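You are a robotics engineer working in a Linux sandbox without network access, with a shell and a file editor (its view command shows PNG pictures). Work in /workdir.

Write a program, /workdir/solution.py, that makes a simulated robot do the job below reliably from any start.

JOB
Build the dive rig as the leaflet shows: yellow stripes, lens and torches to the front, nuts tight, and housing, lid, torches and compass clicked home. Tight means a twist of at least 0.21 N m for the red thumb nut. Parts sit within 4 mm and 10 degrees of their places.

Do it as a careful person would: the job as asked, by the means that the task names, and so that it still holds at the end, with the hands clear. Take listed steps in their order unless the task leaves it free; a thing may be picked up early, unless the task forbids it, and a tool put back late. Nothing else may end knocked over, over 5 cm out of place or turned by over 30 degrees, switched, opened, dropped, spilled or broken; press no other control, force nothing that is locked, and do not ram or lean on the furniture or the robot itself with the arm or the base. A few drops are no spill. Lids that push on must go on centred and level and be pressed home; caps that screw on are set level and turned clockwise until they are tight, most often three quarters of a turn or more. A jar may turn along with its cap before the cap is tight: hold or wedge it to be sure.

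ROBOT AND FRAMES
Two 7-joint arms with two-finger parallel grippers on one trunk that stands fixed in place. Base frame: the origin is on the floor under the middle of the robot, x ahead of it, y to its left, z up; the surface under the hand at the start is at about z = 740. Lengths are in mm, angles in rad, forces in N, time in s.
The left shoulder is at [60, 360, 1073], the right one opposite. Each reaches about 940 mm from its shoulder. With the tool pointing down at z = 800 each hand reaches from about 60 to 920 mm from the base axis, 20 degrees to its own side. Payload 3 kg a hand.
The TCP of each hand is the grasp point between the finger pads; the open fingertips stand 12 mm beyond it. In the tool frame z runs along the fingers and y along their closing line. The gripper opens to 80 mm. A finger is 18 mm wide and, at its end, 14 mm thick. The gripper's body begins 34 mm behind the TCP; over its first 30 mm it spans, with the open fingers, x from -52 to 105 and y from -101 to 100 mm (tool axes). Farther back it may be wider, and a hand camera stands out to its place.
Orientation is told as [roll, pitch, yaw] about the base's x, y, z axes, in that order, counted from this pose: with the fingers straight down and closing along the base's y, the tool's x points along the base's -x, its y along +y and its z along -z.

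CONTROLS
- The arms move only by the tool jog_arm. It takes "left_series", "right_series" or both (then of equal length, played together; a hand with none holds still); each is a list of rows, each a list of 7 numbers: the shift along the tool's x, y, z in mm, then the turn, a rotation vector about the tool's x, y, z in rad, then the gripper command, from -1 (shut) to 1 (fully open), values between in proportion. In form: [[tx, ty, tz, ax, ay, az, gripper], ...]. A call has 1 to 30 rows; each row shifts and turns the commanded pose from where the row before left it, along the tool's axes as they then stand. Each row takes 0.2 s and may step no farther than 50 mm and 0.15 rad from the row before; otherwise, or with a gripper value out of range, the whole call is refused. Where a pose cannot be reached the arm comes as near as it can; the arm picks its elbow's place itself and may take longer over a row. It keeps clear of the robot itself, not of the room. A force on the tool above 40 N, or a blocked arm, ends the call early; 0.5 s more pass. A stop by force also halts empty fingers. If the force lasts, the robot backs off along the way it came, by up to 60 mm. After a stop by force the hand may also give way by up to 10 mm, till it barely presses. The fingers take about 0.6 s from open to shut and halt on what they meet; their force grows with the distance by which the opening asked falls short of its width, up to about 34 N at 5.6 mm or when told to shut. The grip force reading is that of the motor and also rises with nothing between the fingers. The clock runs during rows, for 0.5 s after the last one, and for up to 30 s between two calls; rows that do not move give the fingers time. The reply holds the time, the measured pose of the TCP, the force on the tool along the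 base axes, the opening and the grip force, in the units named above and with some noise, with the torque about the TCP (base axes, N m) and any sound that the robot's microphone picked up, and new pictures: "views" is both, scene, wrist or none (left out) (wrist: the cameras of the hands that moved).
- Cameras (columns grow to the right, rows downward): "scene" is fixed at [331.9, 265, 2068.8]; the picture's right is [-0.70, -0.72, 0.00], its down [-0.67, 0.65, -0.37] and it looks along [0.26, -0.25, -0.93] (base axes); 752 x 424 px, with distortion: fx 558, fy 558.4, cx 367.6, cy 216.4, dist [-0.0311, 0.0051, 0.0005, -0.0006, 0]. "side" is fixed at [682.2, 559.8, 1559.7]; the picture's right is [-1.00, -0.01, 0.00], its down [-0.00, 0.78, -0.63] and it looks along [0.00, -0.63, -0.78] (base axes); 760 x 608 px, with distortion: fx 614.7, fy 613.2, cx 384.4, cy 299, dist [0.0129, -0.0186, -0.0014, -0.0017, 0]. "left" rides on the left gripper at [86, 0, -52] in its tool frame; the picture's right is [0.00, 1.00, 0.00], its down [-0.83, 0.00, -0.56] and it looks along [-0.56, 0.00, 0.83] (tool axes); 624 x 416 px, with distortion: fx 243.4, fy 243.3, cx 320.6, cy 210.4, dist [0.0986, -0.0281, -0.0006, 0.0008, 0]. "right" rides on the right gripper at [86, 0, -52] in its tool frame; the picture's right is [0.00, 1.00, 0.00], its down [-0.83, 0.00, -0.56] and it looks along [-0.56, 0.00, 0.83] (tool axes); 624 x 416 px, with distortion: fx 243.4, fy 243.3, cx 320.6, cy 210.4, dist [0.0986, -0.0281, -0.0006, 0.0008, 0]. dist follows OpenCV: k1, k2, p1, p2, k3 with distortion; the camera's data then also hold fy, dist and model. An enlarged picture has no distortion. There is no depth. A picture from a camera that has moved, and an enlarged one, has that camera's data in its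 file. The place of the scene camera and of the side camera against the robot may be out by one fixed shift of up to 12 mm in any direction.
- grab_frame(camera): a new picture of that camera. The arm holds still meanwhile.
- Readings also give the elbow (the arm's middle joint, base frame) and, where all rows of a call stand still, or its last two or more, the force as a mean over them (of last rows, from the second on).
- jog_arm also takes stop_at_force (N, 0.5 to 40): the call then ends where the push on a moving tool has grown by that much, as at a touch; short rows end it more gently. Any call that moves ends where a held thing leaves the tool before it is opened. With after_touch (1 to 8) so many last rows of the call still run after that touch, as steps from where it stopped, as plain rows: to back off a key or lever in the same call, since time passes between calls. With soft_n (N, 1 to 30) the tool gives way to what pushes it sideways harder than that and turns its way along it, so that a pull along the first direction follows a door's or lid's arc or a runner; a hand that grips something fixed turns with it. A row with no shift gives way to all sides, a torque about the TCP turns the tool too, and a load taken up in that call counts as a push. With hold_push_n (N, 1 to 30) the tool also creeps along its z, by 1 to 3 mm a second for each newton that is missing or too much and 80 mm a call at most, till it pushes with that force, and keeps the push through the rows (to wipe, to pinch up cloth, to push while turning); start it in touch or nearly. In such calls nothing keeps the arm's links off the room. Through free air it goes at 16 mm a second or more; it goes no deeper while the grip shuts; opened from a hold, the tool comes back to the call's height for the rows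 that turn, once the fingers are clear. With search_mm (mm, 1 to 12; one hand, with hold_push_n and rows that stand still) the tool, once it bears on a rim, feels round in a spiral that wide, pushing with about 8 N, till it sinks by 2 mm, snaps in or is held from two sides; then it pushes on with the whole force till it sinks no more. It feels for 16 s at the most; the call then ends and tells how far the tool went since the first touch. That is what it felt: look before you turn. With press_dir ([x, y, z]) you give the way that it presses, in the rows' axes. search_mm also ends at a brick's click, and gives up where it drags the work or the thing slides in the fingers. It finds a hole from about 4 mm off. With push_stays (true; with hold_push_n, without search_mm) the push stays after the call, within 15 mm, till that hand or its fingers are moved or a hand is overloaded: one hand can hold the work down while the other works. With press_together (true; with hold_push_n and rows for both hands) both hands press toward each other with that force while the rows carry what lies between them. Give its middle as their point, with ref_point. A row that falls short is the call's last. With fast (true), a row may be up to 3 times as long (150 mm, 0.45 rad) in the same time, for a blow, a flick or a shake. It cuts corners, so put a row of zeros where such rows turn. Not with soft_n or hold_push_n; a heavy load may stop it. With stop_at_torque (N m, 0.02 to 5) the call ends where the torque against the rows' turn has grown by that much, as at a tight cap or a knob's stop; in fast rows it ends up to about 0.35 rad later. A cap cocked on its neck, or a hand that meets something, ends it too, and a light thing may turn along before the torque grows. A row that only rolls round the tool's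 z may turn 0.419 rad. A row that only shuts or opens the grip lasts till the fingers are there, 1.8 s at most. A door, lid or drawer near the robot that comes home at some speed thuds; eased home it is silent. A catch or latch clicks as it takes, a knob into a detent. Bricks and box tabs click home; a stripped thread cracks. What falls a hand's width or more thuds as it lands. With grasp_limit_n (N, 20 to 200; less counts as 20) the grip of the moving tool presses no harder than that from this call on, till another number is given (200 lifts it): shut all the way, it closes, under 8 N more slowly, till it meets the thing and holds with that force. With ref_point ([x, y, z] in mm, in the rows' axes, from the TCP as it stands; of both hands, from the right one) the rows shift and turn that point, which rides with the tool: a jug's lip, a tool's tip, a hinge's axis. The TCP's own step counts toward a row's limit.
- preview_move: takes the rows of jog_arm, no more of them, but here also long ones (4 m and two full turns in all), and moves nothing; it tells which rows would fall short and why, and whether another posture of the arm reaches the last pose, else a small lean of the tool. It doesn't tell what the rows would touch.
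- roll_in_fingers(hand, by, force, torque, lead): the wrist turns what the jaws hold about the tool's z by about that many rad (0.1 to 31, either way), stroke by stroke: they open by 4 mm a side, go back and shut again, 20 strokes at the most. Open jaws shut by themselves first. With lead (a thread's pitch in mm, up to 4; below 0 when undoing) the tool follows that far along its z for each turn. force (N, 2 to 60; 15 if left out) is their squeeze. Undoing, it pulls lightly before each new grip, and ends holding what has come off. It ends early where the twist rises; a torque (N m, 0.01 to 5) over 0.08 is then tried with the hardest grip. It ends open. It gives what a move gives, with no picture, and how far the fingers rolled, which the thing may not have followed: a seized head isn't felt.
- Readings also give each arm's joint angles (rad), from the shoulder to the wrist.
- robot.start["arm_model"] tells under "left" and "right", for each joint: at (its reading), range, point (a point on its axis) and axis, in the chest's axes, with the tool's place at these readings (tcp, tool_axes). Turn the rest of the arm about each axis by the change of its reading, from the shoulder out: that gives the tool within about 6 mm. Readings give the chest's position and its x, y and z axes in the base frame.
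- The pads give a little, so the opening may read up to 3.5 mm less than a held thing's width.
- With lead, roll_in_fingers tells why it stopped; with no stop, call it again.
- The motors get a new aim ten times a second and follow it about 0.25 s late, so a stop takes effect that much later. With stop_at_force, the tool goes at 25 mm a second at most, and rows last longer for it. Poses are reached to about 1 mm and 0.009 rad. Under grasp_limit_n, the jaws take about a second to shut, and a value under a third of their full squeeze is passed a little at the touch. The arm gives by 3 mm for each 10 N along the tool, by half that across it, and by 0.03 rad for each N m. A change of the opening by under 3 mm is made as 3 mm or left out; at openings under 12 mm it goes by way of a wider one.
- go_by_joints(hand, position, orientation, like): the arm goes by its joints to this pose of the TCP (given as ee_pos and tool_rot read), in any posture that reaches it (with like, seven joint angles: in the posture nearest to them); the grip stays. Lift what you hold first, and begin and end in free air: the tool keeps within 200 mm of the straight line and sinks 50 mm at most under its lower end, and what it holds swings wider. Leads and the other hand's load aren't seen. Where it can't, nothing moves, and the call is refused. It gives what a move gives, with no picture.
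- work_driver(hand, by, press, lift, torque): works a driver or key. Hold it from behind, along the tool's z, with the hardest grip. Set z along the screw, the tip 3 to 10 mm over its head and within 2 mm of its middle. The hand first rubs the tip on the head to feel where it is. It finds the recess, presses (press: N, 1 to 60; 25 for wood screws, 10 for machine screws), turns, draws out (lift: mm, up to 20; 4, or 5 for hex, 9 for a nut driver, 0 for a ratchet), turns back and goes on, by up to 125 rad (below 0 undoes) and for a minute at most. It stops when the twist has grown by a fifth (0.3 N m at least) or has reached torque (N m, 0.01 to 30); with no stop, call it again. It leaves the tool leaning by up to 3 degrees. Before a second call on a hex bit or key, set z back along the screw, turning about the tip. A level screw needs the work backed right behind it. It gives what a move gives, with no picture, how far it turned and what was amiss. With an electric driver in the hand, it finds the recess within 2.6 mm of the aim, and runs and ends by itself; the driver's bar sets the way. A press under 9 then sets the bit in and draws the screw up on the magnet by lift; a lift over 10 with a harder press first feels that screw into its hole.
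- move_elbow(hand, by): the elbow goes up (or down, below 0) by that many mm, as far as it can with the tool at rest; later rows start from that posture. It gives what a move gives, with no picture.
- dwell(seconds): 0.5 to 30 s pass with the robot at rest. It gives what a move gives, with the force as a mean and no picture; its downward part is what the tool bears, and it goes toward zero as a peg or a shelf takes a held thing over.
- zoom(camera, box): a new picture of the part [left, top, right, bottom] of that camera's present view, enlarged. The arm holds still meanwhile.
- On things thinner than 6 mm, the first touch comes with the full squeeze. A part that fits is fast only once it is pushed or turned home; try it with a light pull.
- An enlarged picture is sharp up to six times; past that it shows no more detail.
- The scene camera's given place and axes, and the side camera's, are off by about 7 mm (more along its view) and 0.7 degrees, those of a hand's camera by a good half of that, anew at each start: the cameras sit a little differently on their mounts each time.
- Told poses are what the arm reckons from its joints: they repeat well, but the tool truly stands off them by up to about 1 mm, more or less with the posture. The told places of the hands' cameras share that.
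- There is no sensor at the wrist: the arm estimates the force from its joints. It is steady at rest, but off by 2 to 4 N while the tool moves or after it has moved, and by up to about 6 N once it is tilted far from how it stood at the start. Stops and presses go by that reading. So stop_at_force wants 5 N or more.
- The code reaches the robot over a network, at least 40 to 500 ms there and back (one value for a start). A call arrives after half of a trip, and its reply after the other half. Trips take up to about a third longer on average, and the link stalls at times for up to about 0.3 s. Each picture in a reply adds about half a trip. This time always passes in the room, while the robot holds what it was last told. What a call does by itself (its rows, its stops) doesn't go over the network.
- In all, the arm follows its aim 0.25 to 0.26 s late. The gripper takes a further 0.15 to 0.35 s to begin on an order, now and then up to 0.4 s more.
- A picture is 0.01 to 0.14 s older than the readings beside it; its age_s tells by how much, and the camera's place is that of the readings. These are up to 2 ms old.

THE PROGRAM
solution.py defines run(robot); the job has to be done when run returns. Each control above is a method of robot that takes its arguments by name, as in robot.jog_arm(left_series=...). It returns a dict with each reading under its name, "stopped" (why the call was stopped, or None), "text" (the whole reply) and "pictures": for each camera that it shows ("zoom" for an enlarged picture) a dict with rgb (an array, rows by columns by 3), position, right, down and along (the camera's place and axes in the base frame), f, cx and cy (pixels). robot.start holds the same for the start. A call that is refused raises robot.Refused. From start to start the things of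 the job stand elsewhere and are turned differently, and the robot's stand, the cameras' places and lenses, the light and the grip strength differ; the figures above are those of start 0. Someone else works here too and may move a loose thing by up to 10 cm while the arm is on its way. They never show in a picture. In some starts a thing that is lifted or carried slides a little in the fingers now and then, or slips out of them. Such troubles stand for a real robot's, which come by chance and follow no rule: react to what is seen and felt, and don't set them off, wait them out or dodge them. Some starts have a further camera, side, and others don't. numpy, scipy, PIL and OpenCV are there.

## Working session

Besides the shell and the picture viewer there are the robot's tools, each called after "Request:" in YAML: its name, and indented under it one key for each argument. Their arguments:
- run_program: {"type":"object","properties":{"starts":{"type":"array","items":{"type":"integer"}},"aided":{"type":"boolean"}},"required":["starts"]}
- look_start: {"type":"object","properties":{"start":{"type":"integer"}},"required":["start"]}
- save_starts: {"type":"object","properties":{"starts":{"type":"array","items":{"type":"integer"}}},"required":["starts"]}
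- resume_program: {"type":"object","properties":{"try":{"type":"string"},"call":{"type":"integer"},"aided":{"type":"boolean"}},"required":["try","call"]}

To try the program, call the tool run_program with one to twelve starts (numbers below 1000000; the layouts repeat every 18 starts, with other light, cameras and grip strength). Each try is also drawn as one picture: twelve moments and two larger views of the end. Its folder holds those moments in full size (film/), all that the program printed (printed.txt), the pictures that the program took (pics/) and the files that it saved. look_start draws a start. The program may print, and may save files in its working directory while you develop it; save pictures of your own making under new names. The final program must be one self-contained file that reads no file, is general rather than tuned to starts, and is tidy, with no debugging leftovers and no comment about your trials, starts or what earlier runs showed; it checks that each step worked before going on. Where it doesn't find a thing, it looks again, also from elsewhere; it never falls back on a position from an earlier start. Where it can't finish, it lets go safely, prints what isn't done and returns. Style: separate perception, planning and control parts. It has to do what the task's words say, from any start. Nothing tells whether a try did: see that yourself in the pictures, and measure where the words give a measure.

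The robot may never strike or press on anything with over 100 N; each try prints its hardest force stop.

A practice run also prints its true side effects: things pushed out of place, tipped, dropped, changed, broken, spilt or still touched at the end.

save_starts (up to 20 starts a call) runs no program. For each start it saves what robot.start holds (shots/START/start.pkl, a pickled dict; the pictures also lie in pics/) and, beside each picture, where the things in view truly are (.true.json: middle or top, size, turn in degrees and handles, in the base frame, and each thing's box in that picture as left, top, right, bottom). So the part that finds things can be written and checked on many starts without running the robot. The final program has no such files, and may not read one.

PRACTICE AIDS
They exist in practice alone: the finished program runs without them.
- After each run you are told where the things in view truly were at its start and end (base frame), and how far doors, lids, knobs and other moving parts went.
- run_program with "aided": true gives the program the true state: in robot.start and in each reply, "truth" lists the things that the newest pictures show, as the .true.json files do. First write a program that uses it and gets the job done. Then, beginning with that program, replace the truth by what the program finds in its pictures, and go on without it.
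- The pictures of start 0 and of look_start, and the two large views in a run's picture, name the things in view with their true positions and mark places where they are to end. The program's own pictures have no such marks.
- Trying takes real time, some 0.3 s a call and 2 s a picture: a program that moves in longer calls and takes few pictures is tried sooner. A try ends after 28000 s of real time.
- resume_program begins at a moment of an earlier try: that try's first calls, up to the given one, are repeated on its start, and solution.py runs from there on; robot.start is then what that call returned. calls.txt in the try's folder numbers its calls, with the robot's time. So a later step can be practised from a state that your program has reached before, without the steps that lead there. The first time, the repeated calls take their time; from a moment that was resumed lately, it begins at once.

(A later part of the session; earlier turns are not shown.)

```bash
cd /workdir; cat src/41_grasps.py src/42_steps.py
```

```text
# ----------------------------------------------------------------------------
# Planning: grasps
# ----------------------------------------------------------------------------

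PAD_MIDDLE = 3.5
WIDEST = 80
ACROSS, ALONG, ENDWISE = [pose()], [pose(yaw=pi / 2)], [pose(roll=pi / 2)]
ALL_ROUND = [pose(yaw=k * pi / 12) for k in range(12)]
PITCHES = np.r_[np.arange(-30, 30) * pi / 30, 0.24, -0.24, 0.375]

# Where the pads may hold a thing: its width there, the closing lines (along the thing's y,
# x or z), the pads' middle as lists of x, y and z, best first, and a cost.
PINCHES = {
    "base": [(48, ACROSS, (0, 8, -8, 10, -10), (4,), (23.5, 24.2), 0)],
    "housing": [(38, ACROSS, (0, 3, -3, 6, -6), (0,), (29, 32, 34.5), 0),
                (47.2, ACROSS, (22.5, -22.5), (-4.6,), (28, 33, 18), 8),
                (38, ENDWISE, (26, -26), (-12, 12), (19,), 8)],
    "camera": [(26, ACROSS, (0, 6, -6, 12, -12, 22, -22), (0,), (37, 40, 30, 22, 8), 0),
               (64, ALONG, (0,), (0, 3, -3), (37, 40, 30, 22, 8), 0.3),
               (44, ENDWISE, (0, 20, -20), (0, 3, -3), (22,), 8)],
    "lid": [(38, ACROSS, (0, 4, -4, 8, -8), (0,), (9.8, 11.2, 12.5, 13.5), 0),
            (38, ACROSS, (0, 14, -14, 28, -28), (0,), (13.8, 2.2, 6), 8),
            (16, ENDWISE, (0, 28, -28), (12, -12), (8,), 8)],
    "filter": [(4, ACROSS, (0, 5, -5, 10, -10), (0,), (38.5, 40.5, 35), 0),
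               (44, ALONG, (0,), (0, 7.6, -7.6, 9, -9), (31, 20, 9), 8),
               (40, ENDWISE, (0,), (7.6, -7.6, 9, -9), (20,), 8)],
    "weight": [(46, ACROSS, (0,), (0,), (9.8, 11.2, 12.5, 13.7), 0),
               (46, ACROSS, (0,), (0,), (15.4, 16.2), 3),
               (12, ENDWISE, (15,), (0,), (6,), 8)],
    "grip": [(29.4, ACROSS, (0,), (0,), (76, 79, 70, 56, 42), 0)],
    "bar": [(35.8, ACROSS, (0, 8, -8, 16, -16), (0,), (6, 8, 9.8, 11), 0),
            (35.8, ACROSS, (0, 20, -20), (0,), (13.7, 2), 8),
            (8, ALONG, (PIN, -PIN), (0,), (22, 28), 12),
            (8, ENDWISE, (23, -23), (11, -11), (4,), 12)],
    "nut": [(29.8, ACROSS, (0,), (0,), (11, 12.5, 14, 6, 2.2, 0), 0),
            (16, ENDWISE, (3,), (0,), (8,), 8)],
    "compass": [(29.8, ALL_ROUND, (0,), (0,), (15, 16.5, 17.5, 9, 5, 2), 0),
                (19, ENDWISE, (0,), (0,), (9.5,), 8)],
    "float": [(35.8, ACROSS, (0,), (0,), (32, 36, 26), 0),
              (44, ENDWISE, (0, 5), (0,), (22,), 8)],
    "torch": [(29.8, ALONG, (0,), (2, 6), (44, 47), 0),
              (29.8, ALONG, (0,), (19, -4), (44,), 6),
              (56, ACROSS, (0,), (0,), (44, 49), 6),
              (29.8, ENDWISE, (0,), (21,), (44,), 8)],
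}

# The sides on which a thing can stand, upright first, each with the lean from
# which it still settles there.
ON_END = [pose(pitch=pi / 2), pose(pitch=-pi / 2)]
STANCES = {
    "base": [(pose(), 0.3)], "weight": [(pose(), 0.6)], "bar": [(pose(), 0.6)],
    "grip": [(pose(), 0.12)], "float": [(pose(), 0.3)], "torch": [(pose(), 0)],
    "housing": [(pose(), 0.4), *((T, 0.16) for T in ON_END)],
    "camera": [(pose(), 0.25), *((T, 0.16) for T in ON_END)],
    "lid": [(pose(), 0.5), *((T, 0.04) for T in ON_END)],
    "nut": [(pose(), 0.5), (ON_END[0], 0.32)],
    "compass": [(pose(), 0.5), (ON_END[0], 0.36)],
}


@dataclass(eq=False)
class Grasp:
    """The tool's pose in the frame of the thing that it holds. The fingers shut to no less than least."""
    kind: Kind
    tool: np.ndarray
    width: float
    least: float
    cost: float

    @cached_property
    def fouling(self):
        """The cost of the hand's nearness to the thing itself."""
        points = apply(inv(self.tool), self.kind.shape.skin)
        fingers = distance_to(finger_solids(self.width + 2), points)
        hand = distance_to(HAND_SOLIDS, points)
        return 4 * ramp(hand, 9, 2) + ramp(fingers, 0.8, 0.3) if fingers > 0.3 and hand > 2 else np.inf


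@lru_cache(maxsize=None)
def grasps(kind):
    found = []
    pitches = [pose(pitch=pitch) @ TOOL_DOWN @ pose(z=-PAD_MIDDLE) for pitch in PITCHES]
    for width, lines, xs, ys, zs, extra in PINCHES[kind.name]:
        flips = (0, pi) if kind.turns == 1 or lines is ENDWISE else (0,)
        for x, y, (rank, z), line, flip in product(xs, ys, enumerate(zs), lines, flips):
            cost = extra + 0.07 * (abs(x - xs[0]) + abs(y - ys[0])) + 0.25 * rank
            pinch = pose(x, y, z) @ line @ pose(yaw=flip)
            found += [Grasp(kind, pinch @ pitch, width, max(width - 4.5, 1), cost) for pitch in pitches]
    return found


def rough_grasps(thing):
    """Pinches from all round a thing as it lies. It may swing into line as the fingers shut."""
    points, found = apply(thing.pose, thing.kind.shape.surface), []
    x, y, z = points.mean(axis=0)
    heights = np.maximum(np.linspace(z, points[:, 2].max() + 4, 4), points[:, 2].min() + 9.6)
    for yaw, height in product(np.arange(24) * pi / 12, np.unique(heights)):
        pinch = pose(x, y, height, yaw)
        local = apply(inv(pinch), points)
        across = local[(np.abs(local[:, 0]) < 16) & (local[:, 2] > -14), 1]
        if len(across) and np.ptp(across) < WIDEST - 7:
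            pinch = inv(thing.pose) @ pinch @ pose(y=(across.min() + across.max()) / 2)
            width, cost = np.ptp(across), 10 + np.ptp(across) / 15 + (height - z) / 4
            found += [Grasp(thing.kind, pinch @ pose(pitch=pitch) @ TOOL_DOWN @ pose(z=-PAD_MIDDLE), width, 1, cost)
                      for pitch in np.arange(-4, 5) * 0.24]
    return found


def lean_costs(poses, tools, most_tilt):
    """For each tool (in a thing's frame) and pose of the thing, the cost of the tool's lean."""
    upward = poses[:, 2] @ tools
    angle, roll = np.arccos(np.clip(-upward[..., 2], -1, 1)), np.abs(upward[..., 1])
    good = (angle < most_tilt) & (roll < 0.45)
    good[good] = (upward[good] @ hand_corners().T).min(axis=1) > TABLE
    return np.where(good, 1.2 * angle + 3 * roll, np.inf)


# ----------------------------------------------------------------------------
# Planning: bringing a thing from one place to another
# ----------------------------------------------------------------------------

@dataclass
class Goals:
    """Poses at which a thing may be let go, with the poses in which it then comes to rest.

    slide is how far it may slide down by itself; most_tilt limits the tool's lean.
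    """
    poses: np.ndarray
    rests: np.ndarray
    slide: float = 0.0
    most_tilt: float = 1.0

    @cached_property
    def costs(self):
        agreement = (self.poses[:, 2, :3] * self.rests[:, 2, :3]).sum(axis=1)
        return 5 * np.arccos(np.clip(agreement, -1, 1))

    def has(self, rest):
        return any(np.array_equal(T, rest) for T in self.rests)

    def without(self, unwanted):
        keep = np.array([not unwanted(T) for T in self.rests], bool)
        return Goals(self.poses[keep], self.rests[keep], self.slide, self.most_tilt)


@dataclass
class Pick:
    """How to take a thing: which of its like turns the grasp means, and the fingers' opening."""
    turn: np.ndarray
    opening: float
    cost: float


@dataclass
class Place:
    """Where a thing is let go, or how far above that, and how it comes to rest."""
    goal: np.ndarray
    drop: float
    rest: np.ndarray
    cost: float


@dataclass
class Transfer:
    thing: Thing
    arm: object
    grasp: Grasp
    pick: Pick
    place: Place
    cost: float
    hands_over: bool = False

    @property
    def grip(self):
        """The tool's pose when it takes the thing."""
        return self.thing.pose @ self.pick.turn @ self.grasp.tool


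def cheapest(options):
    return min((option for option in options if option and option.cost < np.inf),
               key=lambda option: option.cost, default=None)


def least_first(costs):
    return sorted(np.flatnonzero(costs < np.inf), key=lambda k: costs[k])


class Planner:
    """Plans how one thing gets from where it is to another place."""
    LET_GO = 8
    AWKWARD = 10

    def __init__(self, scene, arms, thing, without=(), closest=1.5):
        self.arms, self.kind, self.thing = arms, thing.kind, thing
        self.relief = Relief(scene, [thing, *without, *scene.hands], closest)
        self.at_start = Relief(scene, [thing, *without], closest) if scene.hands else self.relief
        self.bench = scene.bench[0, 3]

    @staticmethod
    def strains(arm, relief, poses, tools, costs):
        """These costs of each tool at each pose of the thing, with the arm's strain added."""
        k, m = np.nonzero(costs < np.inf)
        reached, out = poses[m] @ tools[k], costs.copy()
        if len(k):
            out[k, m] += arm.linkage.strain(reached, relief) + 0.1 * np.abs(reached[:, 0, 1])
        return out

    def best_pick(self, start, grasp, costs, limit):
        """The cheapest way, under a limit, to take the thing in this grasp."""
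        best = Pick(None, None, limit)
        for k in least_first(costs):
            tool = start @ self.kind.symmetries[k] @ grasp.tool
            if any(norm(turn_between(T, tool)) < 0.35 for T in self.thing.failed):
                continue
            for extra, cost in ((16, costs[k]), (7, costs[k] + 1)):
                if cost < best.cost:
                    opening = min(round(grasp.width + extra), WIDEST)
                    cost += Relief.crowding(self.at_start.hand_lack(tool, opening))
                    best = min(best, Pick(self.kind.symmetries[k], opening, cost), key=lambda pick: pick.cost)
        return best if best.opening else None

    def best_place(self, goals, tool, width, costs, limit=np.inf, slack=0.0):
        """The cheapest way, under a limit, to let go of the thing that this tool holds."""
        best = Place(None, None, None, limit)
        for k in least_first(costs):
            if costs[k] < best.cost:
                lack = self.relief.hand_lack(goals.poses[k] @ tool, min(round(width + self.LET_GO), WIDEST))
                lack[:, 0] -= slack
                for drop in {0.0, *lack[(lack > 0) & (lack < goals.slide)]}:
                    cost = costs[k] + Relief.crowding(lack - drop) + 0.05 * drop
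                    best = min(best, Place(goals.poses[k], drop, goals.rests[k], cost), key=lambda place: place.cost)
        return None if best.goal is None else best

    def transfer(self, goals, start=None, choice=None):
        """The best way to bring the thing to one of the goals in one of a choice of grasps, or None."""
        start = self.thing.pose if start is None else start
        starts, choice = start @ self.kind.symmetries, choice or grasps(self.kind)
        tools = np.array([grasp.tool for grasp in choice])
        first = lean_costs(starts, tools, 1.0)
        usable = np.flatnonzero(first.min(axis=1) < np.inf)
        choice, tools, first = [choice[k] for k in usable], tools[usable], first[usable]
        last = lean_costs(goals.poses, tools, goals.most_tilt) + goals.costs
        bounds = [grasp.cost for grasp in choice] + first.min(axis=1) + last.min(axis=1, initial=np.inf)
        order, best = least_first(bounds), Transfer(None, None, None, None, None, np.inf)
        for batch in (order[k:k + 20] for k in range(0, len(order), 20)):
            batch = [k for k in batch if bounds[k] < best.cost and bounds[k] + choice[k].fouling < best.cost]
            for arm in self.arms:
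                here = self.strains(arm, self.at_start, starts, tools[batch], first[batch])
                reached = np.where(here.min(axis=1, keepdims=True) < np.inf, last[batch], np.inf)
                there = self.strains(arm, self.relief, goals.poses, tools[batch], reached)
                for k, a, b in zip(batch, here, there):
                    grasp = choice[k]
                    own = grasp.cost + grasp.fouling
                    pick = b.min() < np.inf and self.best_pick(start, grasp, a, best.cost - own - b.min())
                    place = pick and self.best_place(goals, grasp.tool, grasp.width, b, best.cost - own - pick.cost)
                    if place:
                        best = Transfer(self.thing, arm, grasp, pick, place, own + pick.cost + place.cost)
        return best if best.arm else None

    def place_held(self, arm, goals):
        """The best way to bring the thing to one of the goals as the hand now holds it, or None."""
        tools = inv(arm.in_hand)[None]
        costs = lean_costs(goals.poses, tools, 1.2) + goals.costs
        costs = self.strains(arm, self.relief, goals.poses, tools, costs)[0]
        costs += [norm(turn_between(T, self.thing.pose)) for T in goals.poses]
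        return self.best_place(goals, tools[0], arm.width, costs, slack=2.5)

    def standing(self, T, x, y):
        """The thing turned like T, on the table, with its middle over x and y."""
        T = shifted(T, [x, y, 0] - apply(T, self.kind.shape.middle))
        return raised(T, TABLE - apply(T, self.kind.shape.edge)[:, 2].min())

    def has_room(self, T):
        cells = self.relief.cells(apply(T, self.kind.shape.skin[::5]))
        return max(self.relief.layers[-1][cells].max(), self.relief.floor[cells].max()) < TABLE + 1

    def rests(self, stances, clear_of=()):
        """Goals on the bare table, to either side of the rig, for these (side up, lean) pairs."""
        poses, rests = [], []
        for (stance, give), side, yaw in product(stances, (1, -1), np.arange(12) * pi / 6):
            spots = (self.standing(pose(yaw=yaw) @ stance, self.bench + x, side * y)
                     for y in (300, 350, 250, 400) for x in (0, 40, -35))
            rest = next((T for T in spots if self.has_room(T) and all(gap_between(T, t.pose) > 170 for t in clear_of)), None)
            if rest is None:
                continue
            x, y, height = apply(rest, self.kind.shape.middle) - TABLE * UP
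            for dx, dy in [(0, 0)] + [d for g in (give / 2, give) if g for d in ((g, 0), (-g, 0), (0, g), (0, -g))]:
                leaning = pose(yaw=yaw) @ pose(pitch=dx, roll=-dy) @ stance
                poses.append(self.standing(leaning, *apply(pose(x, y, yaw=yaw), [dx * height, dy * height, 0])[:2]))
                rests.append(rest)
        return Goals(np.reshape(poses, (-1, 4, 4)), np.reshape(rests, (-1, 4, 4)))

    @cached_property
    def stages(self):
        """Rests on the table on the way to a seat: upright, on end, and turned as it is now."""
        stances = STANCES.get(self.kind.name, [])
        return [self.rests(some) for some in (stances[:1], stances[1:], [(self.thing.pose, 0)])]

    def offer(self, start):
        """For a thing too thin to stand: a way to hold it up by its foot for the other hand to take, or None."""
        if self.kind.name in STANCES:
            return None
        poses = pose(self.bench + 60, 0, TABLE + 260) @ self.kind.headings
        by_foot = [grasp for grasp in grasps(self.kind) if grasp.tool[2, 0] < -0.95 and grasp.tool[2, 3] < 15]
        plan = self.transfer(Goals(poses, poses, most_tilt=1.9), start, by_foot)
        return plan and replace(plan, hands_over=True)

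    def route(self, goals, depth=3, start=None):
        """The first transfer of a way to a goal, with rests between where need be, at the whole way's cost."""
        best = self.transfer(goals, start) or self.offer(start)
        for stage, rests in enumerate(self.stages[:depth] if not best or best.cost > self.AWKWARD else ()):
            choice = grasps(self.kind) + (rough_grasps(self.thing) if rests is self.stages[-1] else [])
            for _ in range(3):
                first = self.transfer(rests, start, choice)
                then = first and self.route(goals, stage, first.place.rest)
                if not first or then:
                    break
                tried = first.place.rest
                rests = rests.without(lambda T: gap_between(T, tried) < 200 and norm(turn_between(T, tried)) < 0.6)
            if then:
                return cheapest([best, replace(first, cost=first.cost + then.cost + 1)])
        return best


def next_transfer(scene, arms, things, goals):
    """What to move first so as to bring one of these things to a goal: that thing, or one in its way."""
    def effort(plan):
        return plan.cost if plan else np.inf

    plan = cheapest(Planner(scene, arms, thing).transfer(goals) for thing in things)
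    if effort(plan) > Planner.AWKWARD:
        plan = cheapest(Planner(scene, arms, thing).route(goals) for thing in things)
    if effort(plan) < 7:
        return plan
    thing = plan.thing if plan else things[0]
    near = sorted((t for t in scene.things if not t.mounted and 0 < norm(t.middle - thing.middle) < 170),
                  key=lambda t: norm(t.middle - thing.middle))[:6]
    free = near and Planner(scene, arms, thing, near).route(goals)
    if not effort(free) < effort(plan) - 3:
        return plan

    def hindrance(other):
        relief = Relief(scene, {thing, *near} - {other})
        return (effort(Planner(scene, arms, thing, [other]).transfer(goals)) < effort(free) + 2,
                Relief.crowding(relief.hand_lack(free.grip, free.pick.opening)))

    for other in sorted(near, key=hindrance, reverse=True)[:3]:
        planner = Planner(scene, arms, other)
        aside = planner.transfer(planner.rests(STANCES.get(other.kind.name, [])[:1], clear_of=[thing]))
        if aside and aside.cost < effort(plan) - 3:
            return aside
    return plan


# ----------------------------------------------------------------------------
# Planning: the steps of the leaflet
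# ----------------------------------------------------------------------------

@dataclass(eq=False)
class Step:
    """A part's seat in the frame of the part that carries it.

    entry is the height over the seat at which the two first meet; slide is how
    far the part may slide down by itself where the hand cannot follow; thread is
    how far it has to be screwed down; most_tilt is how far the tool may lean.
    """
    part: str
    carrier: str
    seat: np.ndarray
    entry: float
    slide: float = 0.0
    clicks: bool = False
    thread: float = 0.0
    hides_rig: bool = False
    most_tilt: float = 0.63

    def goals(self, seat):
        poses = seat @ KINDS[self.part].headings
        return Goals(poses, poses, self.slide, self.most_tilt)


STEPS = [
    Step("housing", "base", pose(y=4, z=12), 8, clicks=True),
    Step("camera", "housing", pose(z=4), 34, slide=16),
    Step("lid", "housing", pose(z=38), 10, clicks=True),
    Step("filter", "housing", pose(y=-23.5, z=13), 23, slide=19, most_tilt=0.9),
    *[Step("weight", "base", T @ pose(z=12), 119, slide=90) for T in both(POST)],
    *[Step("grip", "base", T @ pose(z=24), 107, slide=8) for T in both(POST)],
    Step("bar", "base", pose(z=108), 23, hides_rig=True),
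    *[Step("nut", "base", T @ pose(z=116), 15, thread=7.5, most_tilt=0.05) for T in both(POST)],
    Step("compass", "bar", pose(z=3), 5, clicks=True),
    *[Step("float", "bar", T @ pose(z=8), 27) for T in both(PIN)],
    *[Step("torch", "bar", T, 8, clicks=True) for T in both(SOCKET)],
]
```

```bash
cd /workdir; cat src/31_fit.py src/32_find.py src/32z_tumble.py
```

```text
# ----------------------------------------------------------------------------
# Perception: fitting shapes to pictures
# ----------------------------------------------------------------------------

@dataclass
class Fit:
    """Fitted numbers, with the shares of edges and of colours that agree."""
    x: np.ndarray
    edges: float
    colours: float
    count: int
    in_picture: float
    pose: np.ndarray = None

    @property
    def score(self):
        return self.edges * self.colours

    @property
    def evidence(self):
        """Of two fits that agree equally well, this favours the one that explains more."""
        return (self.score - 0.4) * self.count

    @property
    def sure(self):
        """Whether the fit is good enough to tell a thing from anything else."""
        return self.count > 20 and self.score > (0.42 if self.count > 400 else 0.5)

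    @property
    def holds(self):
        """Whether the fit is good enough for a thing that is expected there."""
        return self.edges > 0.42 and self.colours > 0.5 and self.count > 30


def best_of(fits):
    return max(fits, key=lambda result: result.score)


def leverage(slopes):
    """Weights for edges that give more say to those that tell what few others do."""
    solved = np.linalg.solve(slopes.T @ slopes + 4 * np.eye(slopes.shape[1]), slopes.T)
    say = np.abs(np.einsum("ij,ji->i", slopes, solved)) ** 0.7 + 1e-9
    return say / say.sum()


def coarse_step(sightings, slopes, x, sigma):
    """The best of many trial steps, from wide to narrow, for edges that move linearly."""
    rng = np.random.default_rng(0)
    chosen = [thinned(np.arange(len(s.uv)), 320 // len(sightings) + 20) for s in sightings]
    J = np.concatenate([slope[c] for slope, c in zip(slopes, chosen)]) * sigma
    strength = np.concatenate([s.strength[c] for s, c in zip(sightings, chosen)])
    reach, rows, say = sightings[0].reach, np.arange(len(J)), leverage(J)
    best, scale = np.zeros((1, len(x))), 1.2
    swing = float(np.sqrt((J ** 2).sum(axis=1).mean()))
    while True:
        width = max(0.2 * scale * swing, 1.0)
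        table = gaussian_filter1d(strength, width, axis=1, mode="constant") * width * 2.5
        table = np.pad(np.minimum(table, 1), ((0, 0), (1, 1)))
        trials = np.r_[best, best[rng.integers(len(best), size=2000)]
                       + scale * rng.standard_normal((2000, len(x)))]
        column = np.clip(np.rint(trials @ J.T).astype(int) + reach + 1, 0, 2 * reach + 2)
        score = table[rows, column] @ say - 0.002 * ((trials + x / sigma) ** 2).sum(axis=1)
        best = trials[np.argsort(-score)[:40]]
        if scale * swing < 1.5:
            return best[0] * sigma
        scale *= 0.55


def fit(layout, sigma, rounds=3, search=True):
    """The numbers at which shapes agree best with the edges in their pictures.

    layout(x) lists (view, shape, pose, blockers) as Sighting takes them; sigma
    tells how far each number may be from zero.
    """
    sigma = np.asarray(sigma, float)
    x = np.zeros(len(sigma))
    for turn in range(rounds):
        sightings = [Sighting(*entry) for entry in layout(x)]
        used = [k for k, s in enumerate(sightings) if len(s.uv) > 3]
        sightings = [sightings[k] for k in used]
        if not sightings:
            return Fit(x, 0.0, 0.0, 0, 0.0)
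        probes = [layout(x + 0.01 * step) for step in np.diag(sigma)]
        slopes = [np.column_stack([s.shifts(p[k][2]) for p in probes]) / (0.01 * sigma)
                  for k, s in zip(used, sightings)]
        J = np.concatenate(slopes)
        wide = search and turn < 2
        narrow = 1.0 if turn == 0 else 0.3
        swing = np.percentile(norm(J * sigma, axis=1), 80)
        for s in sightings:
            s.scan(int(np.clip(2.5 * narrow * swing, 7, 90)) if wide else 7)
        step = coarse_step(sightings, slopes, x * narrow, sigma * narrow) if wide else 0 * x
        for width in (2.0, 1.5, 1.2, 1.0, 1.0, 0.8, 0.8, 0.8):
            found = [s.nearest(slope @ step, width) for s, slope in zip(sightings, slopes)]
            off, weight = (np.concatenate(c) for c in zip(*found))
            H = J.T @ (J * weight[:, None]) + np.diag(4 / sigma ** 2)
            step = step + np.linalg.solve(H, J.T @ (weight * off) - 4 * (x + step) / sigma ** 2)
        x = x + step
    match, count = np.concatenate([s.colour_matches() for s in sightings]).T
    count = np.minimum(count, 15)
    return Fit(x, float(weight @ leverage(J * sigma) / 0.85), float(match @ count / max(count.sum(), 1)),
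               len(weight), max(s.in_picture for s in sightings))


def fit_pose(views, bodies, sigma, others=(), frame=None, **options):
    """Refine the pose of the first of some (shape, pose) bodies that move as one.

    sigma is given for shifts along and turns about the axes of frame (if left
    out, the first body's axes at its middle). others are bodies that may hide them.
    """
    shape, guess = bodies[0]
    frame = guess @ pose(*shape.middle) if frame is None else frame
    sigma = np.asarray(sigma, float)
    free = sigma > 0
    cameras = [inv(view.pose) for view in views]
    blockers = [[(s, C @ T) for s, T in list(others) + view.blockers] for view, C in zip(views, cameras)]

    def motion(x):
        step = np.zeros(6)
        step[free] = x
        return frame @ twist(step) @ inv(frame)

    def layout(x):
        entries = []
        for view, C, fixed in zip(views, cameras, blockers):
            moved = [(s, C @ motion(x) @ T) for s, T in bodies]
            entries += [(view, *body, fixed + moved[:k] + moved[k + 1:]) for k, body in enumerate(moved)]
        return entries

    result = fit(layout, sigma[free], **options)
    result.pose = motion(result.x) @ guess
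    return result


def camera_mount(shots):
    """A hand camera's pose on its tool, from (view, opening) shots of the fingers."""
    wires = [(view, finger_wire(opening)) for view, opening in shots]
    result = fit(lambda x: [(view, wire, inv(CAMERA_MOUNT @ twist(x)), []) for view, wire in wires],
                 [3, 3, 6, 0.008, 0.008, 0.008])
    TRACE("mount", result.x.round(3), result.edges)
    return CAMERA_MOUNT @ twist(result.x) if result.edges > 0.5 else None


# ----------------------------------------------------------------------------
# Perception: finding things
# ----------------------------------------------------------------------------

class Template:
    """The coloured surface of a shape in one resting pose, for trying many places at once."""

    def __init__(self, shape, rest, key):
        points, normals = apply(rest, shape.surface), shape.normal @ rest[:3, :3].T
        upper = normals[:, 2] > -0.3
        colours = [c for c in np.unique(shape.colour[upper]) if c not in (ANY, CLEAR, STEEL)]
        groups = [thinned(np.flatnonzero(upper & (shape.colour == c)), 90 if c == key else 30)
                  for c in colours]
        chosen = np.concatenate(groups)
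        self.points, self.normals, self.colour = points[chosen], normals[chosen], shape.colour[chosen]
        self.groups = (self.colour[:, None] == np.array(colours)).astype(float)
        self.say = np.where(np.array(colours) == key, 2.0, 1.0)
        self.anchors = self.points[self.colour == key]
        self.radius = norm(self.points[:, :2], axis=1).max()

    @staticmethod
    def turned(points, yaw):
        c, s = np.cos(yaw)[:, None], np.sin(yaw)[:, None]
        x, y, z = points[..., 0], points[..., 1], points[..., 2]
        return np.stack([c * x - s * y, s * x + c * y, z + 0 * c], axis=-1)

    def spread(self, points, places, z):
        return self.turned(points, places[:, 2]) + (places * [1, 1, 0] + z * UP)[:, None]

    def scores(self, view, places, z):
        """How well the picture's colours agree with each (x, y, yaw)."""
        points = self.spread(self.points, places, z)
        toward = unit(view.pose[:3, 3] - points)
        seen = np.maximum((self.turned(self.normals, places[:, 2]) * toward).sum(axis=-1), 0)
        uv = view.project(points)
        match = np.where(view.inside(uv, 0), view.match(uv, self.colour), 0.5)
        shown = seen @ self.groups
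        say = self.say * np.minimum(shown / self.groups.sum(axis=0) * 6, 1)
        return ((seen * match) @ self.groups / (shown + 1e-9) * say).sum(axis=1) / (say.sum(axis=1) + 1e-9)

    def best_place(self, view, pixels, z, yaws):
        """The place, with a yaw in the given range, that best explains a patch of key colour."""
        rng = np.random.default_rng(0)
        anchors = self.anchors[rng.integers(len(self.anchors), size=900)]
        yaw = rng.uniform(*yaws, size=len(anchors))
        spots = view.on_plane(pixels[rng.integers(len(pixels), size=len(yaw))], z + anchors[:, 2])
        places = np.c_[(spots - self.turned(anchors[:, None], yaw)[:, 0])[:, :2], yaw]
        for step in np.geomspace(self.radius / 5, 0.8, 6):
            places = places[np.argsort(-self.scores(view, places, z))[:20]]
            spread = step * np.array([1, 1, min(1.5 / self.radius, np.ptp(yaws))])
            places = np.r_[places, np.repeat(places, 12, axis=0) + spread * rng.standard_normal((240, 3))]
        scores = self.scores(view, places, z)
        return places[scores.argmax()], scores.max()


class TrayTemplate(Template):
    """A tray is known by being beige just inside its rim and not just outside."""

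    def __init__(self, shape):
        super().__init__(shape, pose(), BEIGE)
        rings = [along_ring(outline(shape.high[:2] - 20, 20 + gap)[0], 20)[0] for gap in (-12, -4, 4, 12)]
        self.inner, self.outer = (np.c_[np.r_[a, b], np.full(len(a) + len(b), 6.0)]
                                  for a, b in (rings[:2], rings[2:]))

    def scores(self, view, places, z):
        shares = []
        for ring in (self.inner, self.outer):
            uv = view.project(self.spread(ring, places, z))
            shares.append(np.where(view.inside(uv, 0), view.match(uv, BEIGE), 0.3).mean(axis=1))
        return shares[0] - 0.7 * shares[1]


class OutlineTemplate(Template):
    """A thing of the table's colour is known by its even top, which ends at its outline."""

    def __init__(self, shape, rest, key):
        super().__init__(shape, rest, key)
        points, side = along_ring(outline(shape.high[:2] - 5, 5)[0], 4)
        out = outline((0, 0), 1)[1][side]
        self.rings = [np.c_[points + gap * out, np.full(len(points), shape.high[2])] for gap in (-3.5, 1.5)]

    def scores(self, view, places, z):
        inner, outer = (view.lookup(view.tone, view.project(self.spread(ring, places, z))).mean(axis=-1)
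                        for ring in self.rings)
        top = np.median(inner, axis=1, keepdims=True)
        agree = ramp(np.abs(inner - top), 0.05, 0.01) * ramp(np.abs(outer - top), -0.04, 0.06)
        return super().scores(view, places, z) * (0.2 + 0.8 * agree.mean(axis=1))


def patches(view, colour, taken, least):
    """The pixels of each patch of a colour that is not yet accounted for."""
    mask = ((view.colours[..., colour] > 0.5) & ~taken).astype(np.uint8)
    joined = cv2.morphologyEx(mask, cv2.MORPH_CLOSE, np.ones((5, 5), np.uint8))
    count, labels, stats, _ = cv2.connectedComponentsWithStats(joined)
    for label in range(1, count):
        if stats[label, cv2.CC_STAT_AREA] >= least:
            yield np.argwhere((labels == label) & (mask > 0))[:, ::-1].astype(float)


def ring_centres(view, radii, z, taken, most=4):
    """The likeliest middles of concentric circles that lie level at height z."""
    corners = view.on_plane(view.size * np.array([[0, 0], [0, 1], [1, 0], [1, 1]]), z)[:, :2]
    low = np.maximum(corners.min(axis=0), view.pose[:2, 3] - 400)
    high = np.minimum(corners.max(axis=0), view.pose[:2, 3] + 500)
    grid = np.stack(np.meshgrid(*map(np.arange, low, high), [z], indexing="ij"), axis=-1)[:, :, 0]
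    uv = view.project(grid).astype(np.float32)
    level = cv2.remap(view.tone.mean(axis=2), uv[..., 0], uv[..., 1], cv2.INTER_LINEAR)
    free = cv2.remap((~taken).astype(np.float32), uv[..., 0], uv[..., 1], cv2.INTER_NEAREST)
    gx, gy = np.gradient(cv2.GaussianBlur(level, (0, 0), 0.8))
    ways = (gx + 1j * gy) ** 2 / (gx ** 2 + gy ** 2 + 0.006 ** 2) * free * view.inside(uv)
    reach = int(max(radii)) + 3
    offset = np.add.outer(np.arange(-reach, reach + 1), 1j * np.arange(-reach, reach + 1))
    kernel = sum(np.exp(-0.5 * (np.abs(offset) - r) ** 2) / r ** 0.5 for r in radii)
    kernel = kernel / kernel.sum() * np.exp(2j * np.angle(offset))
    votes = cv2.filter2D(ways.real, -1, kernel.real) + cv2.filter2D(ways.imag, -1, kernel.imag)
    for _ in range(most):
        i, j = np.unravel_index(votes.argmax(), votes.shape)
        if votes[i, j] < 0.2:
            return
        yield grid[i, j]
        votes[max(i - 15, 0):i + 15, max(j - 15, 0):j + 15] = 0


class Tumbler:
    """Tries many poses of a thing, with any side up, against some pictures."""
    SIDES = Rotation.from_euler("xy", pi / 2 * np.array([[0, 0], [1, 0], [2, 0], [3, 0], [0, 1], [0, 3]]))

    def __init__(self, kind, views, others):
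        shape, self.kind, self.views, self.others = kind.shape, kind, views, others
        self.rng, self.centre = np.random.default_rng(0), shape.surface.mean(axis=0)
        colours, counts = np.unique(shape.colour, return_counts=True)
        chosen = np.concatenate([self.some(shape.colour == c, 20 + 160 * n // counts.sum())
                                 for c, n in zip(colours, counts)])
        self.points, self.normals = shape.surface[chosen] - self.centre, shape.normal[chosen]
        self.colour = shape.colour[chosen]
        self.groups = (self.colour[:, None] == colours).astype(float)
        self.say = np.where(np.isin(colours, (ANY, CLEAR, STEEL)), 0.3, 1) * counts ** 0.3
        creases = self.some(shape.crease, 140)
        self.edge, self.sides = shape.edge[creases] - self.centre, (shape.left[creases], shape.right[creases])
        self.maps = [self.unexplained(view, colours, others) for view in views]

    def some(self, mask, most):
        return self.rng.permutation(np.flatnonzero(mask))[:most]

    @staticmethod
    def unexplained(view, colours, others):
        """The picture's colours, made neutral where known things show the same or may hide them."""
        out, known = view.colours.copy(), view.covered(others, margin=0)
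        for colour in colours:
            layer = out[..., colour]
            layer[known] = np.maximum(layer[known], 0.3)
            layer[view.covered(others, colour)] = 0.4
        return out

    def scores(self, turns, middles):
        """How well colours and edges agree with each of these poses."""
        R, match, shown, edges = turns.as_matrix(), 0.0, 1e-9, 0.0
        for view, colours in zip(self.views, self.maps):
            C = inv(view.pose)
            toward = unit(np.einsum("nij,ni->nj", R, view.pose[:3, 3] - middles))

            def pixels(points):
                return view.pixels(points @ (C[:3, :3] @ R).swapaxes(1, 2) + apply(C, middles)[:, None])

            uv, seen = pixels(self.points), np.maximum(toward @ self.normals.T, 0)
            found = np.where(view.inside(uv, 0), view.lookup(colours, uv, self.colour), 0.3)
            match, shown = match + (seen * found) @ self.groups, shown + seen @ self.groups
            seen = np.maximum(*(toward @ side.T for side in self.sides)) > 0
            edges = edges + (seen * view.lookup(view.edginess, pixels(self.edge))).sum(axis=1) / seen.sum(axis=1)
        say = self.say * np.minimum(shown / self.groups.sum(axis=0) / len(self.views) * 6, 1)
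        return (match / shown * say).sum(axis=1) / say.sum(axis=1) * (0.5 + 0.5 * edges / len(self.views))

    def throws(self, pixel, colour, top, count):
        """Random ways to lie, lower than top, that show a colour round a pixel of the first picture."""
        rng, view = self.rng, self.views[0]
        side, yaw = rng.integers(6, size=count), rng.uniform(0, 2 * pi, count)
        wobble = rng.normal(0, 0.25, (count, 3)) * rng.random((count, 1)) ** 2
        turns = Rotation.from_rotvec(yaw[:, None] * UP) * Rotation.from_rotvec(wobble) * self.SIDES[side]
        R = turns.as_matrix()
        height = TABLE - (R[:, 2] @ self.edge.T).min(axis=1) + (top - TABLE) * rng.random(count) ** 2
        toward = unit(view.pose[:3, 3] - view.on_plane(pixel[None], TABLE)[0]) @ R
        seen = (np.maximum(toward @ self.normals.T, 0) + 1e-3) * (self.colour == colour)
        patch = np.einsum("nij,nj->ni", R, seen @ self.points / seen.sum(axis=1, keepdims=True))
        middles = view.on_plane(np.tile(pixel, (count, 1)), height + patch[:, 2]) - patch
        middles[:, :2] += rng.normal(0, self.kind.shape.radius / 4, (count, 2)) * rng.random((count, 1))
        return turns, middles, 2 * side + (yaw > pi)

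    def best_poses(self, pixel, colour, top):
        """The best pose for each side that may be up and each half turn, as (score, pose), best first."""
        turns, middles, niche = self.throws(pixel, colour, top, 3000)
        scores, shape = self.scores(turns, middles), self.kind.shape
        best = np.array([np.argsort(-scores * (niche == k))[:4] for k in range(12)])
        for step in np.geomspace(shape.radius / 3, 1.0, 8 + int(shape.radius / 8)):
            parents = np.tile(best, 16).ravel()
            noise = self.rng.normal(0, step, (12, 64, 6)) * self.rng.random((12, 64, 6)) ** 2
            noise[:, :4] = 0
            noise = noise.reshape(-1, 6)
            turns = turns[parents] * Rotation.from_rotvec(noise[:, 3:] / shape.levers)
            middles = middles[parents] + turns.apply(noise[:, :3])
            lowest = (turns.as_matrix()[:, 2] @ self.edge.T).min(axis=1)
            middles[:, 2] = np.clip(middles[:, 2] + lowest, TABLE, top) - lowest
            scores = self.scores(turns, middles)
            best = np.argsort(-scores.reshape(12, 64), axis=1)[:, :4] + 64 * np.arange(12)[:, None]
        return [(scores[k], twist(np.r_[middles[k], turns[int(k)].as_rotvec()]) @ pose(*-self.centre))
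                for k in sorted(best[:, 0], key=lambda k: -scores[k])]

    def best_fit(self, guesses):
        """The best fit to the pictures' edges from any of these poses, or None."""
        shape = self.kind.shape
        sigma = np.r_[[max(1.5, shape.radius / 50)] * 3, 2 / shape.levers * [1, 1, self.kind.turns > 0]]
        fits = [fit_pose(self.views, [(shape, T)], sigma, self.others, T @ pose(*self.centre)) for T in guesses]
        return max((result for result in fits if apply(result.pose, shape.edge)[:, 2].min() > TABLE - 6),
                   key=lambda result: result.evidence, default=None)

    def best_lie(self, suspect, rounds=0):
        """The best fit to a suspect with any side up, or None. Each round tries it turned a little."""
        guesses = self.best_poses(suspect.pixel, suspect.colour, suspect.top)[:6]
        result = self.best_fit(T for score, T in guesses if score > 0.5)
        axes = np.diag(np.minimum(10 / self.kind.shape.levers, 0.3))
        turns = [pose(*self.centre) @ twist(np.r_[0, 0, 0, turn]) @ pose(*-self.centre) for turn in np.r_[axes, -axes]]
        for extra in [[]] + [turns] * rounds:
            if result and result.score > 0.22:
                result = self.best_fit(result.pose @ turn for turn in [pose(), *extra])
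        return result
```

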